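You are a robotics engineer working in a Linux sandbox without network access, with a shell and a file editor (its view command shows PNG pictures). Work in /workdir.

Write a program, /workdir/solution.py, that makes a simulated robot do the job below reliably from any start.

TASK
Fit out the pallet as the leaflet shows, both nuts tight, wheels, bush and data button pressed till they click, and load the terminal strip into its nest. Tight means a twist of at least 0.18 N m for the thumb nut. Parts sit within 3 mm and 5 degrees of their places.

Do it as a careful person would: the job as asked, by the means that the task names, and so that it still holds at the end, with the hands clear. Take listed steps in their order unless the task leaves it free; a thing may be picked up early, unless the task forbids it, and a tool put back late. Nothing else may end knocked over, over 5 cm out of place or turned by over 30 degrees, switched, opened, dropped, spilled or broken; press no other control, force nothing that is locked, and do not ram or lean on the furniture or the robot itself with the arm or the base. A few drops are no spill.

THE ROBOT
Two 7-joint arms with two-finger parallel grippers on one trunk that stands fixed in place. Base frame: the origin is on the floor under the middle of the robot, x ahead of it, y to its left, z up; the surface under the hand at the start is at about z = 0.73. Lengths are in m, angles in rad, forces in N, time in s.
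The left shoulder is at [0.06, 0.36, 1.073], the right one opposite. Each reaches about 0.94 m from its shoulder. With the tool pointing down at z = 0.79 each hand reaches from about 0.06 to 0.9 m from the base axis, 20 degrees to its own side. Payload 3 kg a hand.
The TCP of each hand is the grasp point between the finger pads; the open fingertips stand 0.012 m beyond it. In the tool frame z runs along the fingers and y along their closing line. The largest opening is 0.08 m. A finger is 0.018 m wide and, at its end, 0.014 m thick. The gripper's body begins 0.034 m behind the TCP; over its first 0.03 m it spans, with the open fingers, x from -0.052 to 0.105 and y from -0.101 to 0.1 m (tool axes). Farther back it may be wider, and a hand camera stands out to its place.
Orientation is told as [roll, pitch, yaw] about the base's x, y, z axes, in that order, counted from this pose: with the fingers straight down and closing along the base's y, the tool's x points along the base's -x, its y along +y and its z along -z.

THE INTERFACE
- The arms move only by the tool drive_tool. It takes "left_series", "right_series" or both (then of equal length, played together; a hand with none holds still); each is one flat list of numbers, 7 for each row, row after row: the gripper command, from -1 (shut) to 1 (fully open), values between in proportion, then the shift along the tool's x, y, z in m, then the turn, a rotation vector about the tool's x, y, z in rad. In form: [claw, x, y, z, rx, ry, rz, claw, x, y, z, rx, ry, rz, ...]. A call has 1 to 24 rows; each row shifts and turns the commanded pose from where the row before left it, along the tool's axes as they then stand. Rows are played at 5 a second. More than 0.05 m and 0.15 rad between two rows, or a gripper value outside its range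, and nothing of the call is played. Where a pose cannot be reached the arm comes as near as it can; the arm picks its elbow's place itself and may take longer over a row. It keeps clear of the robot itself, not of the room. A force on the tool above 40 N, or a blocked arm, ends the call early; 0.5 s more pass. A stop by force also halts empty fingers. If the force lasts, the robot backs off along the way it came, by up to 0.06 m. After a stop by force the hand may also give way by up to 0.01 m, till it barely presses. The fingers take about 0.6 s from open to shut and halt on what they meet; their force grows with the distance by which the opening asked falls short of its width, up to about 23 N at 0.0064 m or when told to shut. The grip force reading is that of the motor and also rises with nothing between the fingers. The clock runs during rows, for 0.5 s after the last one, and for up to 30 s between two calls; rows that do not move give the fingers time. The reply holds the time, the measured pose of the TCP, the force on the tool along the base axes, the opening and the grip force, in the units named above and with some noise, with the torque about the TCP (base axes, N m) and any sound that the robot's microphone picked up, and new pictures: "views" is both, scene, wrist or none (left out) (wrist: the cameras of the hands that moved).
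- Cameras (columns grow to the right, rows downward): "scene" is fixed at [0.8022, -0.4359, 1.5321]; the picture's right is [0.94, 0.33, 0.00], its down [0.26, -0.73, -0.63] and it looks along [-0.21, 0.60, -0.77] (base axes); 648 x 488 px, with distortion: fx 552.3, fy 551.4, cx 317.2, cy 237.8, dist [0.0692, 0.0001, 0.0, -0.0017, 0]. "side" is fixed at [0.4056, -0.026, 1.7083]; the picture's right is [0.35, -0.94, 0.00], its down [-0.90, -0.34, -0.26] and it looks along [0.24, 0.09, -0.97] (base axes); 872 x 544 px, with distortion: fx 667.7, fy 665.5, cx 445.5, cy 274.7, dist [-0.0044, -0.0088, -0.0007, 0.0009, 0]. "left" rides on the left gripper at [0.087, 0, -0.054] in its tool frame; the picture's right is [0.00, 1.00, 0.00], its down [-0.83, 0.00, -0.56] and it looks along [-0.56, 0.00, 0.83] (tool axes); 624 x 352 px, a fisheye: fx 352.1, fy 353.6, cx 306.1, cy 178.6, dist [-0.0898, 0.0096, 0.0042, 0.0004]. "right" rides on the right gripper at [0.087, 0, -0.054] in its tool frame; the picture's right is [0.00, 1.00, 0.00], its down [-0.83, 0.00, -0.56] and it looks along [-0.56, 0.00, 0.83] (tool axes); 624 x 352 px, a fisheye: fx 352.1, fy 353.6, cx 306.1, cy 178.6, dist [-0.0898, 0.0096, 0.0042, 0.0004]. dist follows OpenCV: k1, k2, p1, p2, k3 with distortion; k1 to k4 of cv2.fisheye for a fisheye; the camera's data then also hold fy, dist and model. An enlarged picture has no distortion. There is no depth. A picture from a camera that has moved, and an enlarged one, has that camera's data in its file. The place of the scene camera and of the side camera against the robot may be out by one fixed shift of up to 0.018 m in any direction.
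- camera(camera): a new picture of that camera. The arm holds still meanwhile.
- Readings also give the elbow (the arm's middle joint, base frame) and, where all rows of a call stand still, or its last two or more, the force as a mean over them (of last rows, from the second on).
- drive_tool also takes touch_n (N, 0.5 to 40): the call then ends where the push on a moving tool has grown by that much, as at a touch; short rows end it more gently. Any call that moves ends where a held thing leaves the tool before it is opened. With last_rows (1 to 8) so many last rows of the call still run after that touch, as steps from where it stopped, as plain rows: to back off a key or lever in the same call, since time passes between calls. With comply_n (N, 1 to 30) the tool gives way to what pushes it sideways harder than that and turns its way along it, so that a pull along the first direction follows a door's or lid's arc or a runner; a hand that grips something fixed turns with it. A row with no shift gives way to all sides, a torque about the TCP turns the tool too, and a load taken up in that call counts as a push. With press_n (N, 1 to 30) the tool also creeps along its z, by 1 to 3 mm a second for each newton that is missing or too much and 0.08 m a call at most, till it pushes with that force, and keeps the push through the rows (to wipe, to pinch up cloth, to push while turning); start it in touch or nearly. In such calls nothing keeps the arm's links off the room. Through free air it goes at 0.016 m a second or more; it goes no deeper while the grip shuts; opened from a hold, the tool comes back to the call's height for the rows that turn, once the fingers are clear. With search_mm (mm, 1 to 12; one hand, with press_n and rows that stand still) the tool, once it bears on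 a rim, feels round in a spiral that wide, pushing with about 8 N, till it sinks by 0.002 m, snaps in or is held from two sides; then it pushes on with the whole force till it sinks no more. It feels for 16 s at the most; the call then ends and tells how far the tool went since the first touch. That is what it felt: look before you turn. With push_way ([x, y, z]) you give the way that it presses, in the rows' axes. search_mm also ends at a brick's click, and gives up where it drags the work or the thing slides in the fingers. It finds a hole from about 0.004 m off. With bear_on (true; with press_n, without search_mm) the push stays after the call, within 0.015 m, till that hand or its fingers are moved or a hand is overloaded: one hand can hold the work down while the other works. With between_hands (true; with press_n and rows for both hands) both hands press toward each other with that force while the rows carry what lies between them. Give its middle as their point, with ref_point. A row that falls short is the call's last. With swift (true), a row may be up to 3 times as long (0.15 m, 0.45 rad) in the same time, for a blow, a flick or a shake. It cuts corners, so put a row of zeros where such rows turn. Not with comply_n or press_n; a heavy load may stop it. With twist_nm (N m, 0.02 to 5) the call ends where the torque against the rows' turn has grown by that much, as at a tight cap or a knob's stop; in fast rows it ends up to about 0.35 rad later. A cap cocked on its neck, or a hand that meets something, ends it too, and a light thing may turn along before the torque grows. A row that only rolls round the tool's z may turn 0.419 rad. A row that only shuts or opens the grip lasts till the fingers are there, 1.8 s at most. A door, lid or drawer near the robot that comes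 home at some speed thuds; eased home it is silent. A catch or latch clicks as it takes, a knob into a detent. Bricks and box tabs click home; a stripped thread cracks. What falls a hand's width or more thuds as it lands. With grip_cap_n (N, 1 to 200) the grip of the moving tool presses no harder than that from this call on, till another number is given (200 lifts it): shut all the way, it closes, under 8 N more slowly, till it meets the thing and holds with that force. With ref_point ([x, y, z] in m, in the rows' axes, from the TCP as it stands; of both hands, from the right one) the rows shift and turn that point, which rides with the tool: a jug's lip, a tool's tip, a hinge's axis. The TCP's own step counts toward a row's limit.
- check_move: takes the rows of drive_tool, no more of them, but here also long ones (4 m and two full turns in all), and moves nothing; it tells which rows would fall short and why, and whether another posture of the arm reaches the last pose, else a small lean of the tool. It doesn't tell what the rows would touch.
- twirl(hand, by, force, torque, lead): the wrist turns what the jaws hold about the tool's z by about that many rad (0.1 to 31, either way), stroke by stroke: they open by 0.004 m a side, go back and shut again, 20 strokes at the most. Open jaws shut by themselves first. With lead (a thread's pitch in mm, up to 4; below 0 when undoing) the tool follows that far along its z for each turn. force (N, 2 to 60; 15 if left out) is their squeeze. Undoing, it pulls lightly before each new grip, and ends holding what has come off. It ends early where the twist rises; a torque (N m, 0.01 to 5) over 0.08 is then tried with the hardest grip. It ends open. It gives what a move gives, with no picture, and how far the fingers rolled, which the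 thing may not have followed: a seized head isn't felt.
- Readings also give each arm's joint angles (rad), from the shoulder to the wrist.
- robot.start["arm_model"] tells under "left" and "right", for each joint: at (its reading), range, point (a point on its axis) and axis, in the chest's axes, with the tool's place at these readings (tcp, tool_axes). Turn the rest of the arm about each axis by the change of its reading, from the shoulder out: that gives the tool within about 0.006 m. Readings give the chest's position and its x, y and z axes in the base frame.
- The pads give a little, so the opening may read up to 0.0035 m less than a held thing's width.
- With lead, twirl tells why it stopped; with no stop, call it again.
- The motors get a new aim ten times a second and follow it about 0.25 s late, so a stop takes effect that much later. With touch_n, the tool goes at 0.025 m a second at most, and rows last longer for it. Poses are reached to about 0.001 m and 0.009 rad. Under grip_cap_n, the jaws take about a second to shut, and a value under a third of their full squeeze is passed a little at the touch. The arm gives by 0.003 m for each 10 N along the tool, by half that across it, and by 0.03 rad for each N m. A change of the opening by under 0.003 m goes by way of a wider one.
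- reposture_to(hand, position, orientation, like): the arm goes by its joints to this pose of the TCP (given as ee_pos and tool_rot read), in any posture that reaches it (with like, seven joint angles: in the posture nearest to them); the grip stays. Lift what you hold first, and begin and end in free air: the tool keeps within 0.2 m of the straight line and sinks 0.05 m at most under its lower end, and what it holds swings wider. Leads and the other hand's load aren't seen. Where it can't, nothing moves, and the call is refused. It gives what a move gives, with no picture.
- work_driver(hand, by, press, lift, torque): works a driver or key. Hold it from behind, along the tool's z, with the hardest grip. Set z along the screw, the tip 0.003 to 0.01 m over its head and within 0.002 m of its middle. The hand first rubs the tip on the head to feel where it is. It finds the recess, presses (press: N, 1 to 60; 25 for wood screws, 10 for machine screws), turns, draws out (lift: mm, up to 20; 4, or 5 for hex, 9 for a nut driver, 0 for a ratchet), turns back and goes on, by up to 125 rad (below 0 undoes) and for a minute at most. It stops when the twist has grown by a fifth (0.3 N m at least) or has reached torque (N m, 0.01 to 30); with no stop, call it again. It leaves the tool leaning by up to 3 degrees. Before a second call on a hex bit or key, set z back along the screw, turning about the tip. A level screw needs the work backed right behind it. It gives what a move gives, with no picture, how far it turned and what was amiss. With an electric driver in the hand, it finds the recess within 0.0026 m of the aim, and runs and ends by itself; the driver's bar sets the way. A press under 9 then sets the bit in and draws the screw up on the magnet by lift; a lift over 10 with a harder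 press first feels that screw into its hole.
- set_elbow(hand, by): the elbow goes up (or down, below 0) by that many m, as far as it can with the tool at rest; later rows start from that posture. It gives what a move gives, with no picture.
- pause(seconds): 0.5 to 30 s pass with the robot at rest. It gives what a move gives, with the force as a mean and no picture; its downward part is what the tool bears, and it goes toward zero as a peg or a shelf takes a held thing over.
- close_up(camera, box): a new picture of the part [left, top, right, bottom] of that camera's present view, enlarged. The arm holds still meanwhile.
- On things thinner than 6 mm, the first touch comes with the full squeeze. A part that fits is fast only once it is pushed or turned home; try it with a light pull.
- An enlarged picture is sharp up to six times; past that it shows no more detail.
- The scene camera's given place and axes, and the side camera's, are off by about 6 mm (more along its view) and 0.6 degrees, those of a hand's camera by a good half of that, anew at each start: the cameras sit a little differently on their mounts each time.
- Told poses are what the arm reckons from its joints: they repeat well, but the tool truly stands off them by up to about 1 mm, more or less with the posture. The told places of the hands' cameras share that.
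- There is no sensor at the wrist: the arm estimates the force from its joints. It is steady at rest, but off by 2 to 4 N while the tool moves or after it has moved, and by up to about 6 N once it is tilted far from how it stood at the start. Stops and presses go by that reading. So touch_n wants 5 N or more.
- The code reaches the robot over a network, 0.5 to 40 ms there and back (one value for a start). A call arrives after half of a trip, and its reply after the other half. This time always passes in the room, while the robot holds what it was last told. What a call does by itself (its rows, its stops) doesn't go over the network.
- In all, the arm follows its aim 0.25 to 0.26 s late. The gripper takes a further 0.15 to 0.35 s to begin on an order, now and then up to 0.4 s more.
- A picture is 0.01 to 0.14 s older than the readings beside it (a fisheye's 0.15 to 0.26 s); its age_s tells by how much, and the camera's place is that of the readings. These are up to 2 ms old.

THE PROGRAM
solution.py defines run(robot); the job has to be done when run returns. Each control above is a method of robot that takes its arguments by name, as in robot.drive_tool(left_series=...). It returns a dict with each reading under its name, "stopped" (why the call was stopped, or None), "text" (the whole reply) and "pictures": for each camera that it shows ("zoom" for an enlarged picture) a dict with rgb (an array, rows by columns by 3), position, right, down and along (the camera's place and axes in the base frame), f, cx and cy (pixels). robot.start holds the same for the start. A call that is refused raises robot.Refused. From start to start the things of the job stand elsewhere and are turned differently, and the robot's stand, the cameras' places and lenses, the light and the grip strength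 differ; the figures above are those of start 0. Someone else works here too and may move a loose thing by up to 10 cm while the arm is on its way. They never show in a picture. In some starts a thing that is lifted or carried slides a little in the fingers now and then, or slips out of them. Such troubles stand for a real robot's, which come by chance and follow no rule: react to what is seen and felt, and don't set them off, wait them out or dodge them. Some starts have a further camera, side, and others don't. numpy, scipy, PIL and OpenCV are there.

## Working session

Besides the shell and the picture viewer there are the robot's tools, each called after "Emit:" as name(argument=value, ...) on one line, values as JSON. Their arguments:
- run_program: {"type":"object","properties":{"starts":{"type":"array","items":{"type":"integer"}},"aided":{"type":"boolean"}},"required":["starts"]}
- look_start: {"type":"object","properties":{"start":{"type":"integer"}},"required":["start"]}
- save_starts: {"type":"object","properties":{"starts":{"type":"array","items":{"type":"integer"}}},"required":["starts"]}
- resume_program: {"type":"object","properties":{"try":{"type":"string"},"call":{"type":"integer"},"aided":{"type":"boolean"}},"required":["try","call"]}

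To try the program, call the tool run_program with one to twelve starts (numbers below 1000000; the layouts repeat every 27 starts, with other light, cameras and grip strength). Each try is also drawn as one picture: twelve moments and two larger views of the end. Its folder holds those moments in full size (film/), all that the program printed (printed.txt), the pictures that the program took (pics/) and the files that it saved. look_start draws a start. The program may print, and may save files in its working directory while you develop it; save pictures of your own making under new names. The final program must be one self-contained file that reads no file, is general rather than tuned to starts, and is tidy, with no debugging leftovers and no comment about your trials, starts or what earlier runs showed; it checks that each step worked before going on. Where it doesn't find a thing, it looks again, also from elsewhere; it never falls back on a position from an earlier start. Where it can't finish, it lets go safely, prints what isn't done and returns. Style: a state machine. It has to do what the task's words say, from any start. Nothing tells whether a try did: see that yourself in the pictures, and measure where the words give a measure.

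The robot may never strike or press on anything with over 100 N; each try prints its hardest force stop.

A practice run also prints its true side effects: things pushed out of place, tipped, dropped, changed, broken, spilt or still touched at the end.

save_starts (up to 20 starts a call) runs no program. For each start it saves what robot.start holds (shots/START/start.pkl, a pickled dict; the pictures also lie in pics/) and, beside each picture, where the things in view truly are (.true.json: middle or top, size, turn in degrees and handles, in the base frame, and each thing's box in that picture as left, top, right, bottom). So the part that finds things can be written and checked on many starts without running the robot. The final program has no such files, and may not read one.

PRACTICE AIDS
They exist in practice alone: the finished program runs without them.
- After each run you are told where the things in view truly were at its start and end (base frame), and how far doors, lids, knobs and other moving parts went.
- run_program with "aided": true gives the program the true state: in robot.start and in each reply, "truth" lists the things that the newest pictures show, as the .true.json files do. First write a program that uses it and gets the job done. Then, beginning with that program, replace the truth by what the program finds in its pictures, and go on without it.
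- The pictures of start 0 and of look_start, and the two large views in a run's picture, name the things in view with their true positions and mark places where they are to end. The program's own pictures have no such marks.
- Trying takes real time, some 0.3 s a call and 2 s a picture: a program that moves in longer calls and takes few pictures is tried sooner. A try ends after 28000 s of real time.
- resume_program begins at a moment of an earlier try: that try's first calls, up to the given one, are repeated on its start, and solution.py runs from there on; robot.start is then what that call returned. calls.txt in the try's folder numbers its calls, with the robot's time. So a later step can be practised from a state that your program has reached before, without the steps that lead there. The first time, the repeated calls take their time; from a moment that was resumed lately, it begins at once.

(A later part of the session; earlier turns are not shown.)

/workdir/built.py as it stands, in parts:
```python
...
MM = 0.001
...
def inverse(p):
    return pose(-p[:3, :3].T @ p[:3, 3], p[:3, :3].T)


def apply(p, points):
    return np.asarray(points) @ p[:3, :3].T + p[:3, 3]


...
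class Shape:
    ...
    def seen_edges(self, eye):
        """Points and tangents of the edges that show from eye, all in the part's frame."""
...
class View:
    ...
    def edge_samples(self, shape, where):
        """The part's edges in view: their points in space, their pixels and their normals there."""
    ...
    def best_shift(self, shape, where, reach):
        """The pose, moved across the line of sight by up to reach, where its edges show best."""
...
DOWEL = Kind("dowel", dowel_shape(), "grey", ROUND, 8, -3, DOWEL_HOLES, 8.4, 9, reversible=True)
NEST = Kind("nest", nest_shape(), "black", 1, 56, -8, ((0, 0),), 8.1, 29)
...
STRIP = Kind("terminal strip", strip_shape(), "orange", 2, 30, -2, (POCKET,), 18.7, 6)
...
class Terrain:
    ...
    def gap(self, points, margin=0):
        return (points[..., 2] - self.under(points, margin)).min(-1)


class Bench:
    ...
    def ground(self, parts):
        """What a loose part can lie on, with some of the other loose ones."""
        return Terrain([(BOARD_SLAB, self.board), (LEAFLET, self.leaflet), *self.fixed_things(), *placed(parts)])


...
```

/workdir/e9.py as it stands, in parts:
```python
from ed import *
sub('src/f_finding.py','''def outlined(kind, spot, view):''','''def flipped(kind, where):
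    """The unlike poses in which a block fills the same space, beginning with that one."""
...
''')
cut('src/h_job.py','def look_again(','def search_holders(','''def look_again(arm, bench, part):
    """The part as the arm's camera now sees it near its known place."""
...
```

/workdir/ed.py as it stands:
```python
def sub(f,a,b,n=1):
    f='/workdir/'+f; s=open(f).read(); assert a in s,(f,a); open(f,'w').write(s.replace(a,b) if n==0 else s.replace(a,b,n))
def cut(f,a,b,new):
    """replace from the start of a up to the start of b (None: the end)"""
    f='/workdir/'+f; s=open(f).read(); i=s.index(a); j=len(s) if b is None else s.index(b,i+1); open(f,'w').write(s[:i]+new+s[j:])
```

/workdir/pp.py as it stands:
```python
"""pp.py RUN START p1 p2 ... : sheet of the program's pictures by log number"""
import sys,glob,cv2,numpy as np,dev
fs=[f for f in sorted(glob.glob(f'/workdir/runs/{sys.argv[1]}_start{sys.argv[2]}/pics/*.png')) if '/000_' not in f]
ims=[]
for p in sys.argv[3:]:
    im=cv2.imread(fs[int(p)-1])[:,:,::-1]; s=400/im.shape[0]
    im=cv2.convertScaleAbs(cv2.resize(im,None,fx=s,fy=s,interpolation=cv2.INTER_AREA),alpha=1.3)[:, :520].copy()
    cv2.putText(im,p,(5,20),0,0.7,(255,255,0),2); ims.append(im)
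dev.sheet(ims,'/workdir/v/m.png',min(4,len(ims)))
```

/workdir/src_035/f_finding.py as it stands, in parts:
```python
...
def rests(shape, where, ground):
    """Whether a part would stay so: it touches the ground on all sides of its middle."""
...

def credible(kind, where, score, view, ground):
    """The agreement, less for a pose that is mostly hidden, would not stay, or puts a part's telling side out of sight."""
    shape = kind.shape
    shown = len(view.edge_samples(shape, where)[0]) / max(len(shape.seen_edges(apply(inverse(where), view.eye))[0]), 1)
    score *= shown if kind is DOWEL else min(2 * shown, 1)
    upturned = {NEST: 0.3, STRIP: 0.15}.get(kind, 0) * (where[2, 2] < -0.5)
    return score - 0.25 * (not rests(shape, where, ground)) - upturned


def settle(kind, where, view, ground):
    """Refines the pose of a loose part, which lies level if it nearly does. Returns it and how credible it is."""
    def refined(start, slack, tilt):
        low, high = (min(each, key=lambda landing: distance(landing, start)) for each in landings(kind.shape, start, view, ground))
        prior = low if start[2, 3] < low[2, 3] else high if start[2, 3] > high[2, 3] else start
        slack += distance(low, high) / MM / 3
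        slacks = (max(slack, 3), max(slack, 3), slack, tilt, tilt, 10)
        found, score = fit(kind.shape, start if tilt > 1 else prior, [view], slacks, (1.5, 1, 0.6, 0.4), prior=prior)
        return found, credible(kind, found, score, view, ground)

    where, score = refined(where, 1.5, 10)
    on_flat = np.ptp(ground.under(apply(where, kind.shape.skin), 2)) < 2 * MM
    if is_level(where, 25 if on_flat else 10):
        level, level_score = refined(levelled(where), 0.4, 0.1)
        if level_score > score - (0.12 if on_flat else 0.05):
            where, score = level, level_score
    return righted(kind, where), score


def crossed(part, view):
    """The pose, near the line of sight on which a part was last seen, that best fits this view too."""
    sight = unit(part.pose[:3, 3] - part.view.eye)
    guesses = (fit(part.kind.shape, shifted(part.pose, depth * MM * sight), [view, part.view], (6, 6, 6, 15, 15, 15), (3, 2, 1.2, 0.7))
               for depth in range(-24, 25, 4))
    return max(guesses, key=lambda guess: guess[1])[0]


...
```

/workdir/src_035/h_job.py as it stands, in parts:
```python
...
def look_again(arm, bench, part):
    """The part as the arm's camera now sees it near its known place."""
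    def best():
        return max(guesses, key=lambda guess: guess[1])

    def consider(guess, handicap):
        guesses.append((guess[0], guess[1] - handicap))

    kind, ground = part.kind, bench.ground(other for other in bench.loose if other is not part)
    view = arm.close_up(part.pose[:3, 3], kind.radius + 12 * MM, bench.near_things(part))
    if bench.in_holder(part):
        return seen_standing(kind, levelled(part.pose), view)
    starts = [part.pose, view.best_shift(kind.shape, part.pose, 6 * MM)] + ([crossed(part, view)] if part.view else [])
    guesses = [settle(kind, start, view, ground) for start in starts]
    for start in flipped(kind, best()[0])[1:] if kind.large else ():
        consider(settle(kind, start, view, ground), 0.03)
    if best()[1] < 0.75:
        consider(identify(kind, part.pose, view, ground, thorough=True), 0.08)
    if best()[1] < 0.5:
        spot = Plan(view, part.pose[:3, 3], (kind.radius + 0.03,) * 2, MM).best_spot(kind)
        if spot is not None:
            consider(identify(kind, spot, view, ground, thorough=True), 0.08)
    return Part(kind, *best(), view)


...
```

View /workdir/v/m.png

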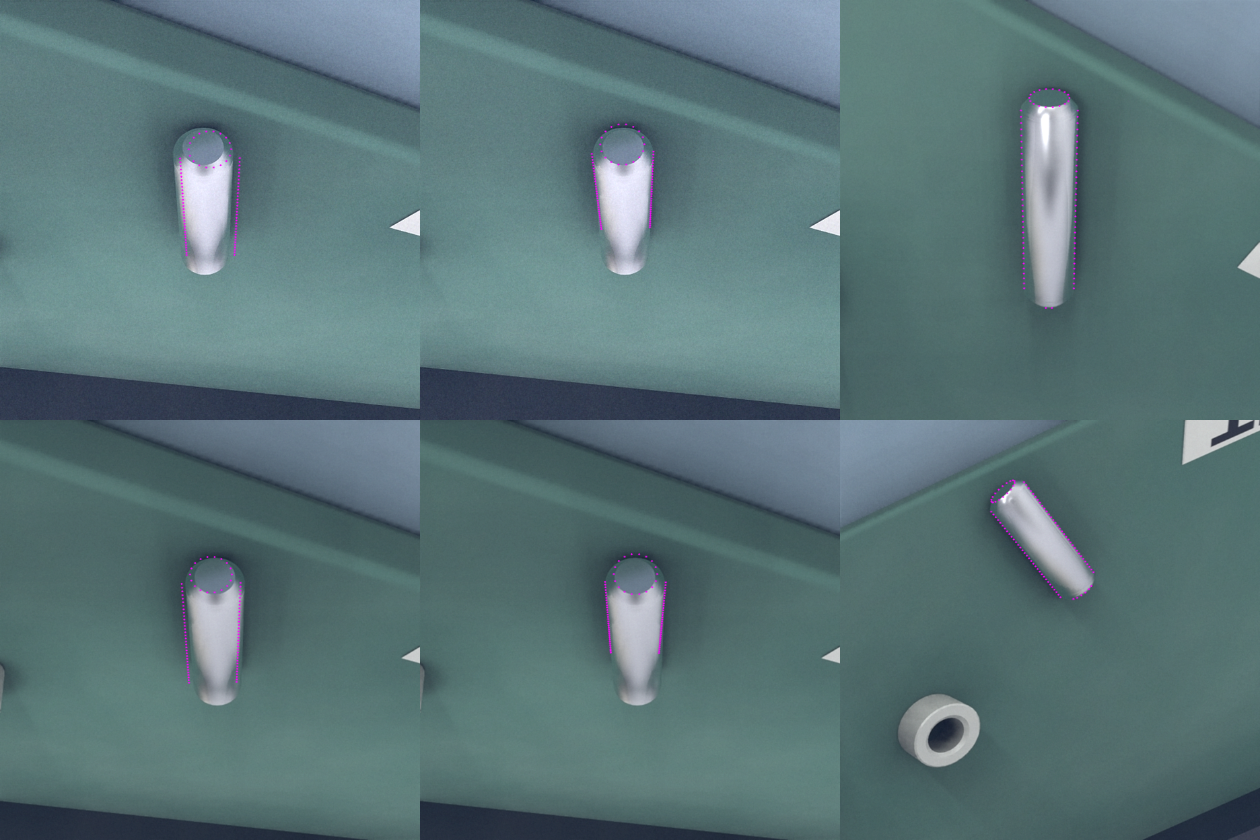

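```bash
cd /workdir && cat > e10.py <<'EOF'
from ed import *
cut('src/f_finding.py','def credible(','def settle(','''def credible(kind, where, score, view, ground):
    """The agreement, less for a pose that is mostly hidden, would not stay, sinks into the ground,
    or puts a part's telling side out of sight."""
    shape = kind.shape
    shown = len(view.edge_samples(shape, where)[0]) / max(len(shape.seen_edges(apply(inverse(where), view.eye))[0]), 1)
    score *= shown if kind is DOWEL else min(2 * shown, 1)
    sunk = np.clip(-ground.gap(apply(where, shape.cloud), -3) / MM - 0.7, 0, 3)
    upturned = {NEST: 0.3, STRIP: 0.15}.get(kind, 0) * (where[2, 2] < -0.5)
    return score - 0.25 * (not rests(shape, where, ground)) - sunk * (0.02 if kind.large else 0.05) - upturned


''')
sub('src/h_job.py','''    starts = [part.pose, view.best_shift(kind.shape, part.pose, 6 * MM)] + ([crossed(part, view)] if part.view else [])
    guesses = [settle(kind, start, view, ground) for start in starts]
''','''    guesses = [settle(kind, part.pose, view, ground)]
    for start in [view.best_shift(kind.shape, part.pose, 6 * MM)] + ([crossed(part, view)] if part.view else []):
        consider(settle(kind, start, view, ground), 0.02)
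''')
EOF
python e10.py; python lg.py 035 326 | cut -c1-1500; python sh.py 035 326 640 965 | grep -v "identify: \(data\|bush\|term\)\|^ \(data\|bush\|term\|flag\|board\)\|ELBOW" | cut -c1-150 | head -120
```

```text
start326 gf ['38.6'] SURV dowL:6S dowL:6S nesL RECO INSP SURV nesL*(27/0) <<191 CARRY: the nest slipped out of the fingers>> RECO INSP SURV nesL:6 nutL:6 Tt nutL:6 Tt wheL <<369 CARRY: the left arm was stopped in row 7 (left hand): the held thing left the tool; the commanded>> RECO INSP SURV wheR:6S wheL:6S wheL:6S wheL <<458 DROP: DROPPED wheel 7/11 at [813.2 146.5 792.3] tilt 0.1 yaw -110.5>> RECO INSP SURV wheL(53/20) wheL*(5/52) <<549 APPROACH: the wheel is not where it was>> RECO INSP SURV wheL(52/20) wheL*(5/52) <<643 APPROACH: the wheel is not where it was>> RECO INSP SURV wheL(52/20) wheL*(3/52) wheL(42/10) wheL*(31/55) <<738 APPROACH: the looks at the wheel do not agree>> RECO INSP SURV wheL*(45/30) wheL*(29/60) wheL wheL*(3/50) <<853 APPROACH: the wheel is not where it was>> RECO INSP SURV wheL(53/20) wheL*(3/52) wheL(32/20) wheL*(41/35) <<955 APPROACH: the looks at the wheel do not agree>>
[643 p218] 1057s CHOOSE
 wheel [583.9 323. 750.3] tilt 85.2 yaw -90.0 left -> spot [593.9 -31.4 751.2] tilt 28.0 yaw 120.0 cost 20.7 w 26.0 play 5 lean 5/52
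[643 p218] 1057s APPROACH
 p219 identify: wheel 0.37 [573.1 323.7 747.1] tilt 15.8 yaw 79.8 from [583.9 323.]
 p219 identify: wheel 0.36 [572.2 324.8 748.8] tilt 39.6 yaw -65.4 from [574.9 321.1]
 p219 look_again: 0.31 [-11.3 1.4 3.] [0.3 -10.9 4.]
 MISHAP the wheel is not where it was
[646 p219] 1065s RECOVER
[648 p219] 1076s INSPECT
[650 p220] 1079s SURVEY
 p224 identify: wheel 0.42 [575.1 325.2 753.2] tilt 58.1 yaw 94.8 from [580.5 321.9]
 p225 identify: wheel 0.39 [570.9 358. 753.6] tilt 87.6 yaw 0.2 from [581.5 348.9]
 p226 identify: wheel 0.38 [579.8 395.1 754.4] tilt 58.5 yaw -88.1 from [580.5 396.9]
 p230 identify: wheel 0.30 [574.1 316.6 753.7] tilt 58.6 yaw 64.0 from [581.7 316.7]
 p231 identify: wheel 0.40 [574.2 355.2 753.8] tilt 59.1 yaw 64.1 from [580.7 367.7]
 p232 identify: wheel 0.39 [573.9 380.1 754.2] tilt 57.1 yaw 64.7 from [581.7 393.7]
 p236 identify: wheel 0.41 [578.8 309.5 753.] tilt 90.0 yaw 102.0 from [583.2 313.4]
 p237 identify: wheel 0.51 [579.2 330.1 753.7] tilt 59.0 yaw 87.0 from [584.2 346.4]
[675 p237] 1109s SEARCH
 p239 stray_spots: 
 p241 stray_spots: 
 p242 identify: wheel 0.27 [585.2 309.4 753.] tilt 90.0 yaw 98.9 from [585.2 312.3]
 p244 stray_spots: [688.6 54.2]
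 p245 identify: wheel 0.34 [686.5 55.8 775.] tilt 20.0 yaw -171.5 from [688.6 54.2]
 p247 stray_spots: 
 p249 stray_spots: 
 p250 identify: wheel 0.32 [583.8 306.3 752.9] tilt 90.0 yaw -96.6 from [586.2 311.3]
 p252 stray_spots: 
 p257 stray_spots: 
 p258 identify: wheel 0.77 [581.4 314.1 753.2] tilt 72.4 yaw 89.6 from [584.2 314.3]
 wheel [581.4 314.1 753.2] tilt 72.4 yaw 89.6 0.77
[728 p258] 1203s CHOOSE
 wheel [581.4 314.1 753.2] tilt 72.4 yaw 89.6 left -> (54, -69) cost 6.9 w 26.0 play 5 lean 52/20
[728 p258] 1203s APPROACH
 p259 identify: wheel 0.83 [583.7 322.8 750.3] tilt 83.2 yaw -90.0 from [581.4 314.1]
 p259 look_again: 0.75 [2.3 8.7 -2.9] [0. 24.4 0.5]
[733 p259] 1219s CHOOSE
 wheel [583.7 322.8 750.3] tilt 83.2 yaw -90.0 left -> spot [593.8 -59.4 751.2] tilt 28.0 yaw 120.0 cost 20.9 w 26.0 play 5 lean 3/52
[733 p259] 1219s APPROACH
 p260 identify: wheel 0.55 [571.9 324.4 754.6] tilt 51.9 yaw 90.0 from [583.7 322.8]
 p260 identify: wheel 0.50 [572.7 332.8 753.5] tilt 51.9 yaw 90.0 from [572.8 334.9]
 p260 look_again: 0.47 [-11.8 1.6 4.3] [0. -44.9 -0.]
[736 p260] 1227s CHOOSE
 wheel [571.9 324.4 754.6] tilt 51.9 yaw 90.0 left -> (54, -69) cost 4.1 w 26.0 play 5 lean 42/10
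[736 p260] 1227s APPROACH
 p261 identify: wheel 0.92 [581.5 323.6 750.5] tilt 85.7 yaw 90.0 from [571.9 324.4]
 p261 look_again: 0.84 [9.6 -0.8 -4.1] [-0. 33.8 0.]
[738 p261] 1238s CHOOSE
 wheel [581.5 323.6 750.5] tilt 85.7 yaw 90.0 left -> spot [594.2 164.6 745.9] yaw 120.0 cost 19.0 w 26.0 play 5 lean 31/55
[738 p261] 1238s APPROACH
 p262 identify: wheel 0.72 [591.1 332.5 748.5] tilt 23.5 yaw -90.2 from [581.5 323.6]
 p262 look_again: 0.64 [9.7 8.9 -1.9] [-0. 70.8 -0.1]
 MISHAP the looks at the wheel do not agree
[747 p262] 1252s RECOVER
[749 p262] 1261s INSPECT
[754 p263] 1268s SURVEY
 p267 identify: wheel 0.40 [574.9 325. 753.5] tilt 58.4 yaw 94.6 from [580.5 320.8]
 p268 identify: wheel 0.37 [575.7 350.5 753.] tilt 90.0 yaw 96.7 from [581.5 347.8]
 p269 identify: wheel 0.41 [576. 395. 754.1] tilt 57.9 yaw 88.4 from [580.5 396.8]
 p273 identify: wheel 0.34 [576.2 313.2 753.9] tilt 58.0 yaw 90.9 from [581.6 316.5]
 p274 identify: wheel 0.41 [573.9 379.6 754.3] tilt 57.9 yaw 64.3 from [580.6 390.5]
 p275 identify: wheel 0.38 [573.7 345. 754.6] tilt 59.0 yaw 64.0 from [579.6 350.5]
 p279 identify: wheel 0.44 [583. 313.5 753.2] tilt 82.6 yaw 85.0 from [583.1 314.3]
 p280 identify: wheel 0.49 [579.3 330.3 753.6] tilt 59.1 yaw 86.7 from [586.1 347.3]
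[783 p280] 1303s SEARCH
 p282 stray_spots: 
 p284 stray_spots: 
 p285 identify: wheel 0.32 [584.9 309.7 752.9] tilt 90.0 yaw -96.4 from [587.1 313.3]
 p287 stray_spots: [689.2 54.9]
 p288 identify: wheel 0.04 [686.2 62.7 777.1] tilt 56.4 yaw -94.5 from [689.2 54.9]
 p290 stray_spots: 
 p292 stray_spots: 
 p293 identify: wheel 0.31 [583.8 306.6 752.9] tilt 90.0 yaw -96.9 from [586.1 310.3]
 p295 stray_spots: 
 p300 stray_spots: 
 p301 identify: wheel 0.79 [580.7 330.7 753.5] tilt 74.6 yaw 89.9 from [583.1 340.3]
 wheel [580.7 330.7 753.5] tilt 74.6 yaw 89.9 0.79
[838 p301] 1395s CHOOSE
 wheel [580.7 330.7 753.5] tilt 74.6 yaw 89.9 left -> spot [593.6 -87.4 745.9] yaw -90.0 cost 15.6 w 26.0 play 5 lean 45/30
[838 p301] 1395s APPROACH
 p302 identify: wheel 0.83 [582.6 324.4 750.5] tilt 89.4 yaw 90.0 from [580.7 330.7]
 p302 look_again: 0.75 [2. -6.3 -3.1] [0. 14.8 0.1]
[843 p302] 1411s CHOOSE
 wheel [582.6 324.4 750.5] tilt 89.4 yaw 90.0 left -> spot [593.6 -87.4 745.9] yaw 90.0 cost 20.8 w 26.0 play 5 lean 29/60
[843 p302] 1411s APPROACH
 p303 identify: wheel 0.71 [592.4 323.3 748.9] tilt 24.5 yaw -91.3 from [582.6 324.4]
 p303 look_again: 0.63 [9.8 -1.1 -1.6] [0.1 66.1 -0.7]
[851 p303] 1424s CHOOSE
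 wheel [592.4 323.3 748.9] tilt 24.5 yaw -91.3 left -> (54, -69) cost 6.5 w 26.0 play 5 lean 5/20
[851 p303] 1424s APPROACH
 p304 identify: wheel 0.62 [589.4 334.4 754.1] tilt 52.7 yaw -90.0 from [592.4 323.3]
 p304 look_again: 0.54 [-3. 11.1 5.3] [0.3 -28.2 0.4]
[853 p304] 1431s CHOOSE
 wheel [589.4 334.4 754.1] tilt 52.7 yaw -90.0 left -> spot [594.1 164.6 745.9] yaw 120.0 cost 17.1 w 26.0 play 5 lean 3/50
[853 p304] 1431s APPROACH
 p305 identify: wheel 0.38 [585.3 327.9 753.8] tilt 53.9 yaw 88.0 from [589.4 334.4]
 p305 look_again: 0.30 [-4.1 -6.5 -0.3] [-1.3 -73.4 -1.7]
 MISHAP the wheel is not where it was
[862 p305] 1448s RECOVER
[864 p305] 1455s INSPECT
[866 p306] 1458s SURVEY
 p310 identify: wheel 0.45 [575.3 325. 753.] tilt 58.3 yaw 94.8 from [581.5 321.1]
 p311 identify: wheel 0.37 [578.4 340.6 753.9] tilt 59.2 yaw -7.9 from [582.5 348.1]
 p312 identify: wheel 0.37 [576.6 369.4 753.9] tilt 59.0 yaw 87.7 from [579.5 374.1]
 p316 identify: wheel 0.32 [576.4 313.4 753.7] tilt 58.0 yaw 90.8 from [581.6 316.6]
 p317 identify: wheel 0.39 [576.1 334.3 754.3] tilt 58.4 yaw 89.1 from [581.6 345.6]
 p318 identify: wheel 0.43 [576.1 389.3 754.1] tilt 58.5 yaw 87.0 from [580.6 391.6]
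 p321 identify: wheel 0.41 [578.8 309.1 753.] tilt 90.0 yaw 101.8 from [584.4 313.4]
 p322 identify: wheel 0.45 [578.8 331.6 752.9] tilt 90.0 yaw -79.1 from [585.4 345.4]
[890 p322] 1488s SEARCH
 p324 stray_spots: 
 p326 stray_spots: 
 p327 identify: wheel 0.33 [584.7 309.7 752.9] tilt 90.0 yaw -96.9 from [587.4 313.3]
 p329 stray_spots: [688.4 55.]
 p330 identify: wheel 0.27 [680.3 65.3 771.8] tilt 87.3 yaw -98.3 from [688.4 55.]
 p332 stray_spots: 
 p334 stray_spots: 
 p335 identify: wheel 0.31 [583.8 307.9 752.9] tilt 90.0 yaw 84.2 from [585.4 311.3]
 p337 stray_spots: 
 p340 stray_spots: 
```

```bash
cd /workdir && python pp.py 035 326 258 259 261 238 246 248 220 227 256
```

```text
(no output)
```

View /workdir/v/m.png

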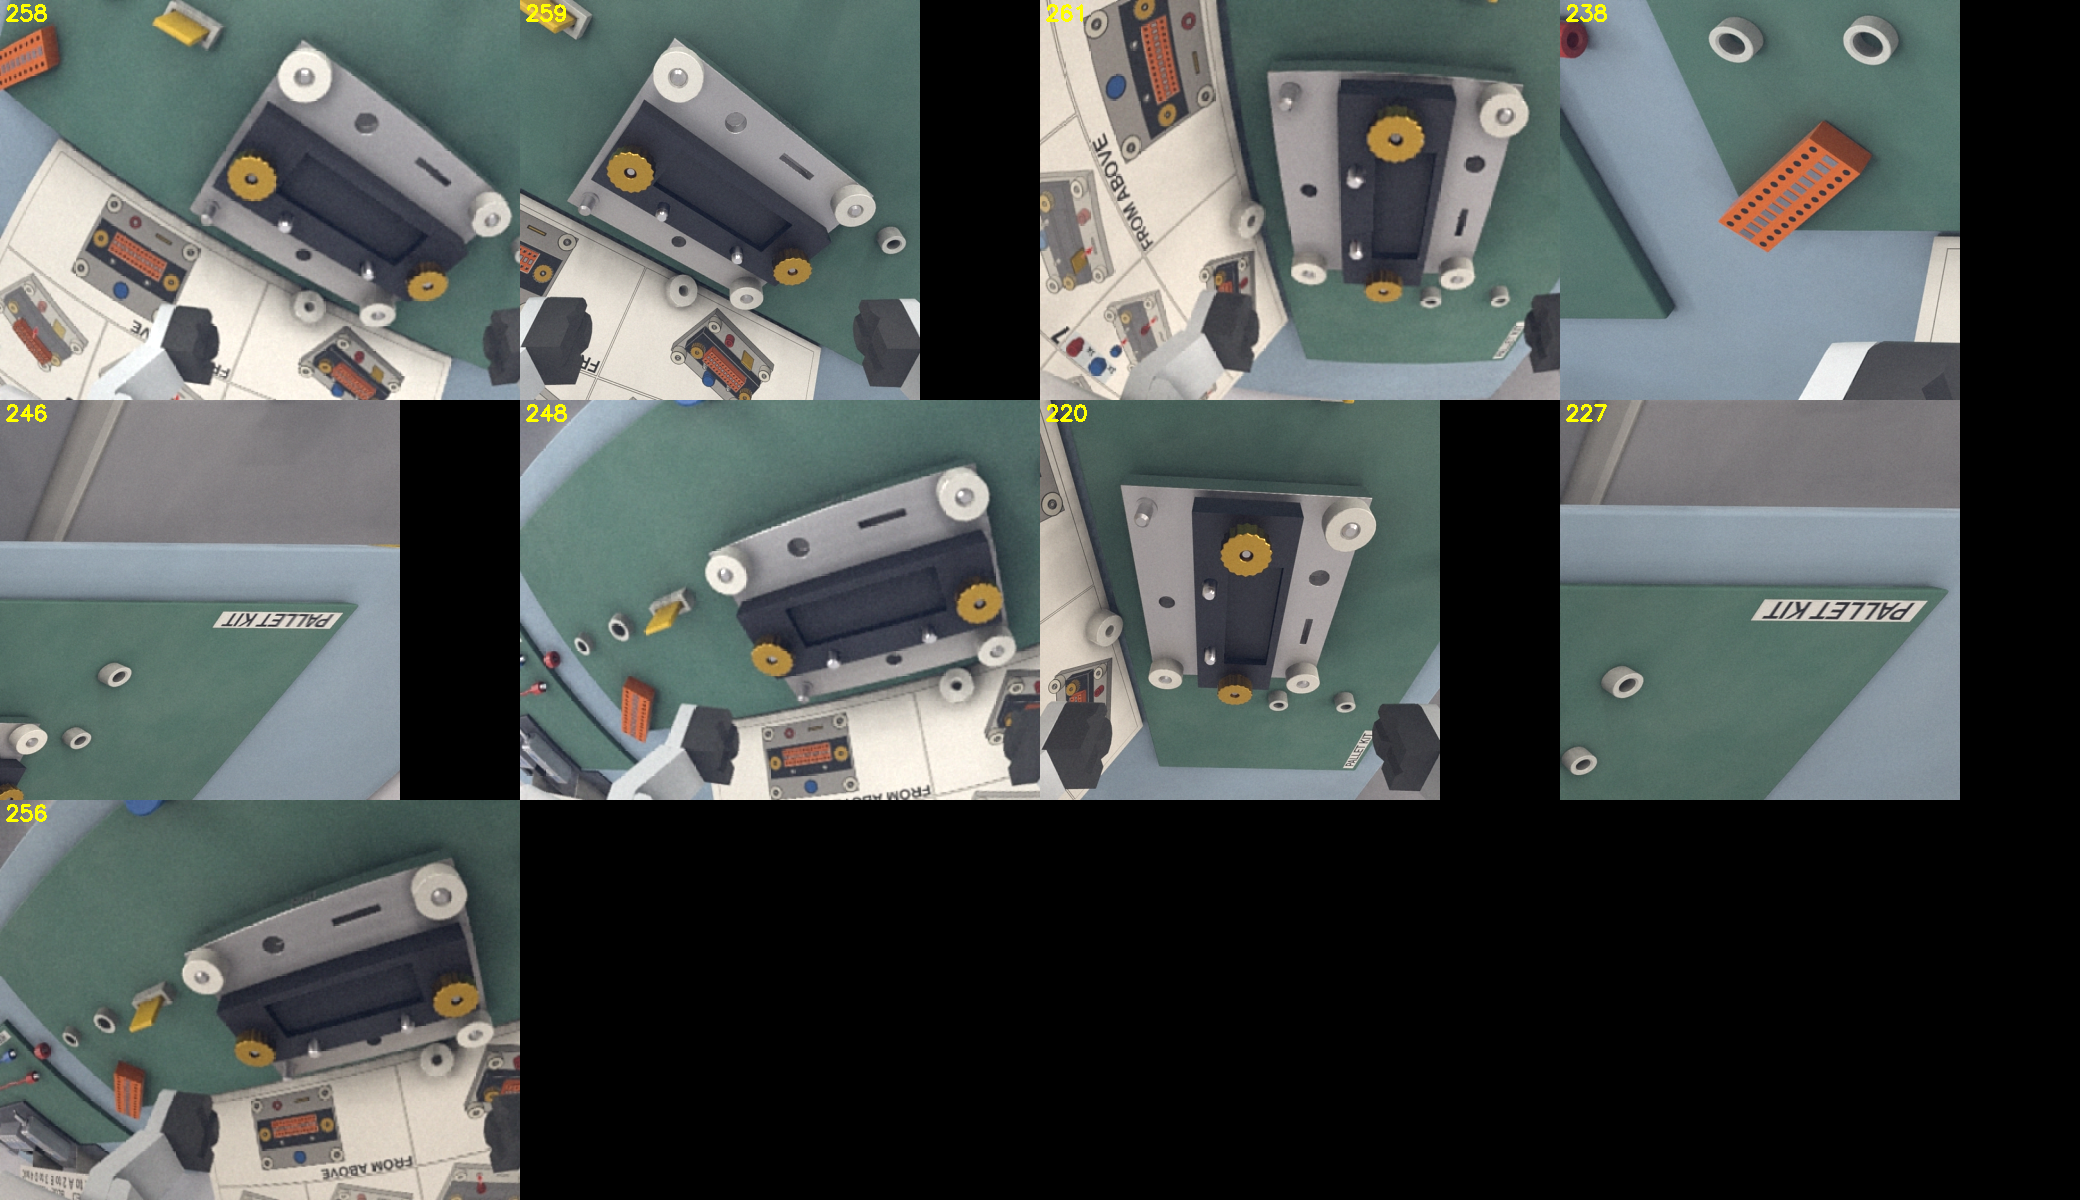

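```bash
cd /workdir && ls runs/035_start326/pics | wc -l; ls runs/035_start326/pics | sed -n '1,12p;500,520p'; for s in 320 331; do python lg.py 035 $s | cut -c1-1500; grep -n " DRAG " -A9 runs/035_start$s/log.txt | grep -v "identify\|ELBOW" | cut -c1-200; done
```

```text
698
000_left.json
000_left.png
000_right.json
000_right.png
000_scene.json
000_scene.png
000_side.json
000_side.png
006_left.json
006_left.png
014_zoom.json
014_zoom.png
734_zoom.png
735_zoom.json
735_zoom.png
740_left.json
740_left.png
741_zoom.json
741_zoom.png
747_right.json
747_right.png
748_zoom.json
748_zoom.png
749_zoom.json
749_zoom.png
756_left.json
756_left.png
757_zoom.json
757_zoom.png
758_zoom.json
758_zoom.png
764_right.json
764_right.png
start320 gf ['42.9'] SURV strR* strR* PULL dowL:6 dowL <<122 DROP: DROPPED dowel 1/7 at [726.5 146.3 781.7] tilt 0.5 yaw -105.1>> RECO INSP SURV dowL:6S nesL* <<181 DROP: DROPPED nest 6/12 at [823.9 230.2 776.6] tilt 3.2 yaw 44.4>> RECO INSP SURV nesL:6 nutR:6 Tt nutL <<306 DROP: DROPPED thumb nut 9/10 at [761.4  71.  812.4] tilt 0.2 yaw -90.6>> RECO INSP SURV nutL nutL:6 Tt wheL <<401 DROP: DROPPED wheel 6/7 at [704.5  79.9 795.5] tilt 0.2 yaw -90.9>> RECO INSP SURV wheL:6S wheL(29/10):6 wheL wheR:6S wheL:6S butL*(50/40) butL*(50/40) butL:6 busR busR <<586 DROP: DROPPED bush 4/7 at [769.7 -48.5 816. ] tilt 0.3 yaw -99.0>> RECO INSP SURV DRAG INSP SURV DRAG <<643 DRAG: the fingertips did not meet the bush>> RECO INSP SURV DRAG <<672 DRAG: the right arm was stopped in row 3 (right hand): the force on the tool passed its limit at>> RECO INSP SURV DRAG INSP SURV DRAG INSP SURV DRAG <<766 DRAG: the right arm was stopped in row 3 (right hand): the force on the tool passed its limit at>> RECO INSP SURV DRAG INSP SURV DRAG INSP SURV DRAG INSP SURV <<902 SEARCH: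 the left arm was out of reach>> RECO INSP SURV <<964 SEARCH: the left arm was out of reach>>
472:  DRAG bush [806.3 -19.9 765.8] tilt 90.0 yaw 19.9 right from [807.2 -14.2 789.8] tilt 156.0 yaw -135.0 by [ 39.  -22.5   0. ] cost 11.5
473-[610 p163] 961s cpu 154 DRAG
474-    [613] r {'touch_n': 6} [807.5 -14.1 790.7] F[ 0.9 -0.5 -0.2] Tz 0.0 op 0.0 stopped in row 10 (right hand): the force on the tool changed by as much as was asked; the commanded pose now 
475-    [614] r {'press_n': 7} [812.8 -14.2 790.7] F[-0.1  3.9  7.1] Tz -0.11 op 0.0 
476-    [615] r {'press_n': 7} [818.9 -17.9 791.2] F[-0.2  2.5  6.5] Tz 0.05 op 0.0 
477-    [616] r {'press_n': 7} [824.  -23.5 785.8] F[0.7 1.  2.8] Tz 0.11 op 0.0 
478-    [617] r {'press_n': 7} [829.2 -27.2 780.5] F[ 0.4 -1.5 -1. ] Tz 0.1 op 0.0 
479-    [618] r {'press_n': 7} [834.5 -30.  773. ] F[-3.4 -1.4  2.9] Tz 0.12 op 0.0 
480-    [619] r {'press_n': 7} [840.3 -32.7 767.4] F[0.8 1.2 0.9] Tz -0.02 op 0.0 
481-    [620] r {'press_n': 7} [846.1 -35.  763. ] F[1.6 3.7 2.8] Tz 0.07 op 0.0 
--
497:  DRAG bush [818.7 -37.9 763. ] tilt 91.5 yaw 8.5 right from [820.4 -32.1 787.2] tilt 156.0 yaw -135.0 by [24.1  6.5  0. ] cost 10.4
498-[643 p172] 1014s cpu 166 DRAG
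503-    [650] r {'touch_n': 6} [820.7 -31.9 778. ] F[ 0.7 -0.4 -0.2] Tz 0.16 op 0.0 
504-  MISHAP the fingertips did not meet the bush
505-[650 p172] 1031s cpu 166 RECOVER
506-[652 p172] 1034s cpu 166 INSPECT
--
519:  DRAG bush [796.  -42.8 766. ] tilt 91.7 yaw 4.1 right from [798.5 -37.6 790.3] tilt 156.0 yaw -150.0 by [43.5 11.6  0. ] cost 13.0
520-[672 p179] 1064s cpu 175 DRAG
521-    [675] r {'touch_n': 6} [799.6 -37.8 790.5] F[ 2.3 -1.6 -0.5] Tz 0.13 op 0.0 stopped in row 10 (right hand): the force on the tool changed by as much as was asked; the commanded pose now 
522-    [676] r {'press_n': 7} [805.8 -35.4 789.8] F[2.9 0.3 5.9] Tz 0.02 op 0.0 
523-    [677] r {'press_n': 7} [811.4 -34.5 787.4] F[0.7 0.  6.1] Tz -0.01 op 0.0 
524-    [678] r {'press_n': 7} [817.  -33.2 781.3] F[ 2.9 -1.7  0.1] Tz 0.21 op 0.0 
525-    [679] r {'press_n': 7} [823.1 -31.1 773.9] F[ 2.  -0.7 -0.1] Tz 0.15 op 0.0 
526-    [680] r {'press_n': 7} [828.5 -29.9 773.2] F[ 1.4 -0.2 -0.3] Tz 0.22 op 0.0 stopped in row 3 (right hand): the force on the tool passed its limit at 40 N (the readings are from after the
527-  MISHAP the right arm was stopped in row 3 (right hand): the force on the tool passed its limit at 40 N (the readings are from after the stop); the commanded pose is now the measured one
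528-[680 p179] 1080s cpu 175 RECOVER
--
544:  DRAG bush [805.8 -38.4 760.7] tilt 90.0 yaw 8.1 right from [806.8 -32.1 784.8] tilt 156.0 yaw -120.0 by [25.  0.  0.] cost 21.1
545-[704 p188] 1116s cpu 190 DRAG
546-    [707] r {'touch_n': 6} [807.9 -32.3 787.6] F[ 0.3 -0.7  0.2] Tz 0.22 op 0.0 stopped in row 8 (right hand): the force on the tool changed by as much as was asked; the commanded pose now l
547-    [708] r {'press_n': 7} [813.2 -29.5 785.4] F[0.9 4.1 6.1] Tz 0.04 op 0.0 
548-    [709] r {'press_n': 7} [819.1 -28.6 784.3] F[1.2 5.1 5.9] Tz 0.05 op 0.0 
549-    [710] r {'press_n': 7} [825.6 -28.3 783.2] F[1.2 6.5 5.3] Tz 0.05 op 0.0 
550-    [711] r {'press_n': 7} [832.1 -29.7 780.8] F[2.2 5.5 4.3] Tz -0.11 op 0.0 
551-[712 p188] 1135s cpu 190 INSPECT
552-  p189 measure_pallet: [758.4   9.8 756.9] tilt 0.0 yaw -0.7 0.84
553-  p189 measure_seated: bush 0.12 [0.5 0.  0.3] [-0.1  0.3  0. ]
--
565:  DRAG bush [796.7 -41.1 765.9] tilt 90.0 yaw 5.3 right from [799.5 -37.5 790. ] tilt 156.0 yaw 180.0 by [45.  0.  0.] cost 11.1
566-[733 p196] 1167s cpu 201 DRAG
567-    [736] r {'touch_n': 6} [800.1 -37.6 790.7] F[ 2.  -0.8 -1.2] Tz 0.37 op 0.0 stopped in row 10 (right hand): the force on the tool changed by as much as was asked; the commanded pose now 
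568-    [737] r {'press_n': 7} [807.2 -37.7 789.2] F[ 4.  -0.3  5.3] Tz 0.03 op 0.0 
569-    [738] r {'press_n': 7} [812.7 -37.3 787.4] F[1.5 2.4 5.1] Tz 0.01 op 0.0 
570-    [739] r {'press_n': 7} [817.4 -36.4 787.1] F[-4.6 -0.2  8.7] Tz -0.02 op 0.0 
571-    [740] r {'press_n': 7} [824.3 -37.  787.3] F[-4.9  2.4  7.5] Tz -0.01 op 0.0 
572-    [741] r {'press_n': 7} [831.8 -38.7 781.8] F[ 2.6  1.  -0.5] Tz -0.05 op 0.0 
573-    [742] r {'press_n': 7} [837.7 -37.5 772. ] F[ 2.8  0.2 -0.9] Tz 0.3 op 0.0 
574-    [743] r {'press_n': 7} [843.9 -38.3 766.6] F[-0.1 -0.4  5.8] Tz 0.23 op 0.0 
--
590:  DRAG bush [800.5 -42.6 764.7] tilt 91.6 yaw 4.8 right from [803.2 -38.2 789. ] tilt 156.0 yaw 15.0 by [39.  22.5  0. ] cost 14.0
591-[766 p205] 1226s cpu 216 DRAG
596-    [775] r {'touch_n': 6} [804.1 -37.7 790.6] F[ 1.7  0.5 -0.4] Tz -0.05 op 0.0 stopped in row 9 (right hand): the force on the tool changed by as much as was asked; the commanded pose now l
597-    [776] r {'press_n': 7} [810.6 -35.9 790.3] F[ 3.7 -0.6  7.5] Tz 0.04 op 0.0 
598-    [777] r {'press_n': 7} [814.6 -33.2 787. ] F[-0.6 -2.8  3.5] Tz 0.05 op 0.0 
599-    [778] r {'press_n': 7} [820.4 -28.4 779. ] F[ 0.9 -0.4 -0.9] Tz 0.07 op 0.0 
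--
619:  DRAG bush [798.4 -43.  764.4] tilt 93.2 yaw 12.4 right from [800.8 -39.5 788.8] tilt 156.0 yaw 180.0 by [43.5 11.6  0. ] cost 16.1
620-[805 p212] 1294s cpu 226 DRAG
621-    [808] r {'touch_n': 6} [802.2 -38.8 791.2] F[2.  1.  0.1] Tz 0.15 op 0.0 stopped in row 9 (right hand): the force on the tool changed by as much as was asked; the commanded pose now l
622-    [809] r {'press_n': 7} [808.5 -37.8 790.1] F[2.1 1.4 5.4] Tz 0.13 op 0.0 
623-    [810] r {'press_n': 7} [815.  -36.5 788.2] F[2.9 0.6 4.4] Tz 0.1 op 0.0 
624-    [811] r {'press_n': 7} [819.  -35.1 787.4] F[-5.7 -2.8  7.3] Tz 0.13 op 0.0 
625-    [812] r {'press_n': 7} [826.6 -33.6 781.8] F[ 1.9  1.1 -1.3] Tz 0.03 op 0.0 
626-    [813] r {'press_n': 7} [831.7 -30.8 772.9] F[ 2.4 -0.2 -1.4] Tz 0.04 op 0.0 
627-    [814] r {'press_n': 7} [836.7 -29.3 764.8] F[-4.  -2.3  4.4] Tz 0.4 op 0.0 
628-    [815] r {'press_n': 7} [840.6 -27.5 765.2] F[-14.2  -5.2   8.5] Tz 0.57 op 0.0 
--
644:  DRAG bush [809.4 -39.7 765.8] tilt 90.0 yaw 14.0 right from [811.6 -37.  789.8] tilt 156.0 yaw -15.0 by [24.1  6.5  0. ] cost 20.7
645-[838 p221] 1348s cpu 240 DRAG
650-    [847] r {'touch_n': 6} [812.4 -36.8 790.3] F[1.7 0.8 0.4] Tz 0.01 op 0.0 stopped in row 10 (right hand): the force on the tool changed by as much as was asked; the commanded pose now 
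651-    [848] r {'press_n': 7} [819.  -35.2 790.7] F[3.2 0.8 6.2] Tz -0.13 op 0.0 
652-    [849] r {'press_n': 7} [824.9 -33.6 790.3] F[ 4.  -0.6  6.2] Tz 0.06 op 0.0 
653-    [850] r {'press_n': 7} [831.5 -31.8 788.6] F[3.9 0.4 4.3] Tz 0.19 op 0.0 
--
670:  DRAG bush [819.7 -35.9 766.1] tilt 90.0 yaw 23.0 right from [821.3 -31.7 790.2] tilt 156.0 yaw -165.0 by [24.1 -6.5  0. ] cost 12.3
671-[875 p230] 1409s cpu 253 DRAG
672-    [878] r {'touch_n': 6} [821.6 -31.8 790.5] F[ 1.8  1.  -1.3] Tz 0.09 op 0.0 stopped in row 10 (right hand): the force on the tool changed by as much as was asked; the commanded pose now 
673-    [879] r {'press_n': 7} [828.3 -31.  790.3] F[1.9 2.3 7.2] Tz 0.1 op 0.0 
674-    [880] r {'press_n': 7} [834.  -34.2 788.3] F[4.1 0.5 4.5] Tz 0.18 op 0.0 
675-    [881] r {'press_n': 7} [840.1 -34.3 785.1] F[4.9 2.2 3.2] Tz 0.28 op 0.0 
676-    [882] r {'press_n': 7} [845.5 -37.2 779.1] F[5.6 1.7 2. ] Tz 0.09 op 0.0 
677-[883 p230] 1428s cpu 253 INSPECT
678-  p231 measure_pallet: [761.3  10.9 757.1] tilt 0.0 yaw -0.2 0.85
679-  p231 measure_seated: bush 0.10 [0.4 0.1 0.3] [-0.2  0.1  0. ]
start331 gf ['33.1'] SURV dowL:6 dowL:6S nesL <<94 DROP: DROPPED nest 7/7 at [741.3  60.6 806.1] tilt 0.3 yaw -0.3>> RECO INSP SURV nutR:6 Tt nutL:6 Tt wheL <<261 DROP: DROPPED wheel 6/7 at [684.9  -6.8 793.3] tilt 0.1 yaw -75.5>> RECO INSP SURV wheL wheL:6 wheL wheL:6 wheL:6 wheL:6 butL butL <<366 DROP: DROPPED data button 7/8 at [789.2  61.  801.5] tilt 0.2 yaw -90.5>> RECO INSP SURV busR busR:6 flaR flaR <<436 DROP: DROPPED flag 5/7 at [691.8  52.8 799. ] tilt 0.2 yaw 0.4>> RECO INSP SURV DRAG <<466 DRAG: the left arm was stopped in row 3 (left hand): the force on the tool passed its limit at 4>> RECO INSP SURV DRAG INSP SURV DRAG INSP SURV flaL* flaR(27/50) flaR* <<590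 SET_DOWN: the right arm was stopped in row 5 (right hand): the held thing left the tool; the command>> RECO INSP SURV flaL* flaR(50/40):6S strL strL:6 INSP
338:  DRAG flag [693.1  82.2 770.1] tilt 90.0 yaw 177.4 left from [693.1  82.2 795.6] tilt 180.0 yaw 165.0 by [-43.5  11.6   0. ] cost 1.4
339-[466 p118] 707s cpu 81 DRAG
340-    [468] l {'touch_n': 6} [694.2  82.3 796.6] F[ 0.4 -0.7  0.5] Tz -0.01 op 0.0 stopped in row 9 (left hand): the force on the tool changed by as much as was asked; the commanded pose now li
341-    [469] l {'press_n': 7} [688.7  83.  796.6] F[-1.  -2.7  6.7] Tz -0.06 op 0.0 
342-    [470] l {'press_n': 7} [681.   83.6 794.8] F[-1.4 -4.1  3.1] Tz 0.02 op 0.0 
343-    [471] l {'press_n': 7} [674.4  87.2 788.7] F[-0.9 -0.6  0.6] Tz 0.21 op 0.0 
344-    [472] l {'press_n': 7} [669.5  88.8 780.5] F[-0.1 -2.   0. ] Tz 0.27 op 0.0 
345-    [473] l {'press_n': 7} [664.1  90.  774.3] F[ 0.8 -0.9  4.4] Tz 0.18 op 0.0 
346-    [474] l {'press_n': 7} [657.6  90.9 772.2] F[-3.  -1.3  2.8] Tz 0.21 op 7.7 stopped in row 3 (left hand): the force on the tool passed its limit at 40 N (the readings are from after the 
347-  MISHAP the left arm was stopped in row 3 (left hand): the force on the tool passed its limit at 40 N (the readings are from after the stop); the commanded pose is now the measured one
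--
361:  DRAG flag [659.8  85.2 741.6] tilt 90.0 yaw 175.1 left from [659.8  85.2 756.1] tilt 180.0 yaw 180.0 by [-21.7  12.5   0. ] cost 1.1
362-[500 p129] 752s cpu 87 DRAG
363-    [502] l {'touch_n': 6} [659.9  84.9 756.4] F[-0.4 -0.5 -0.1] Tz 0.12 op 0.0 stopped in row 9 (left hand): the force on the tool changed by as much as was asked; the commanded pose now li
364-    [503] l {'press_n': 7} [656.1  86.8 756.4] F[ 1.9 -2.   6.5] Tz 0.08 op 0.0 
365-    [504] l {'press_n': 7} [650.7  89.9 756.4] F[ 3.  -2.8  6.9] Tz 0.21 op 0.0 
366-    [505] l {'press_n': 7} [646.2  92.7 756.5] F[ 3.6 -3.5  7.8] Tz 0.09 op 0.0 
367-    [506] l {'press_n': 7} [640.   96.3 756.4] F[ 2.8 -3.1  5.4] Tz 0.25 op 0.0 
368-[507 p129] 767s cpu 87 INSPECT
369-  p130 measure_pallet: [739.8  61.5 757.1] tilt 0.0 yaw -0.4 0.80
370-  p130 measure_seated: flag 0.13 [0.5 0.9 0.1] [-1.   0.6 -0.2]
--
380:  DRAG flag [640.4  96.8 742. ] tilt 90.0 yaw 9.2 left from [640.4  96.8 756.5] tilt 180.0 yaw 150.0 by [-12.5 -21.7   0. ] cost 0.8
381-[531 p140] 794s cpu 94 DRAG
382-    [533] l {'touch_n': 6} [641.4  96.6 756.7] F[-0.9 -1.3  1. ] Tz -0.02 op 0.0 stopped in row 9 (left hand): the force on the tool changed by as much as was asked; the commanded pose now li
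383-    [534] l {'press_n': 7} [639.3  91.6 756.6] F[1.1 0.7 5. ] Tz -0.16 op 0.0 
384-    [535] l {'press_n': 7} [636.5  86.2 756.4] F[0.2 0.1 7.2] Tz -0.12 op 0.0 
385-    [536] l {'press_n': 7} [633.3  81.  756.6] F[0.5 1.8 7.5] Tz 0.04 op 0.0 
386-    [537] l {'press_n': 7} [630.   75.9 756.5] F[0.6 0.7 7.5] Tz 0.08 op 0.0 
387-[538 p140] 808s cpu 95 INSPECT
388-  p141 measure_pallet: [739.8  61.4 757.1] tilt 0.0 yaw -0.5 0.80
389-  p141 measure_seated: flag 0.13 [0.4 0.9 0.3] [-1.   0.9 -1. ]
```

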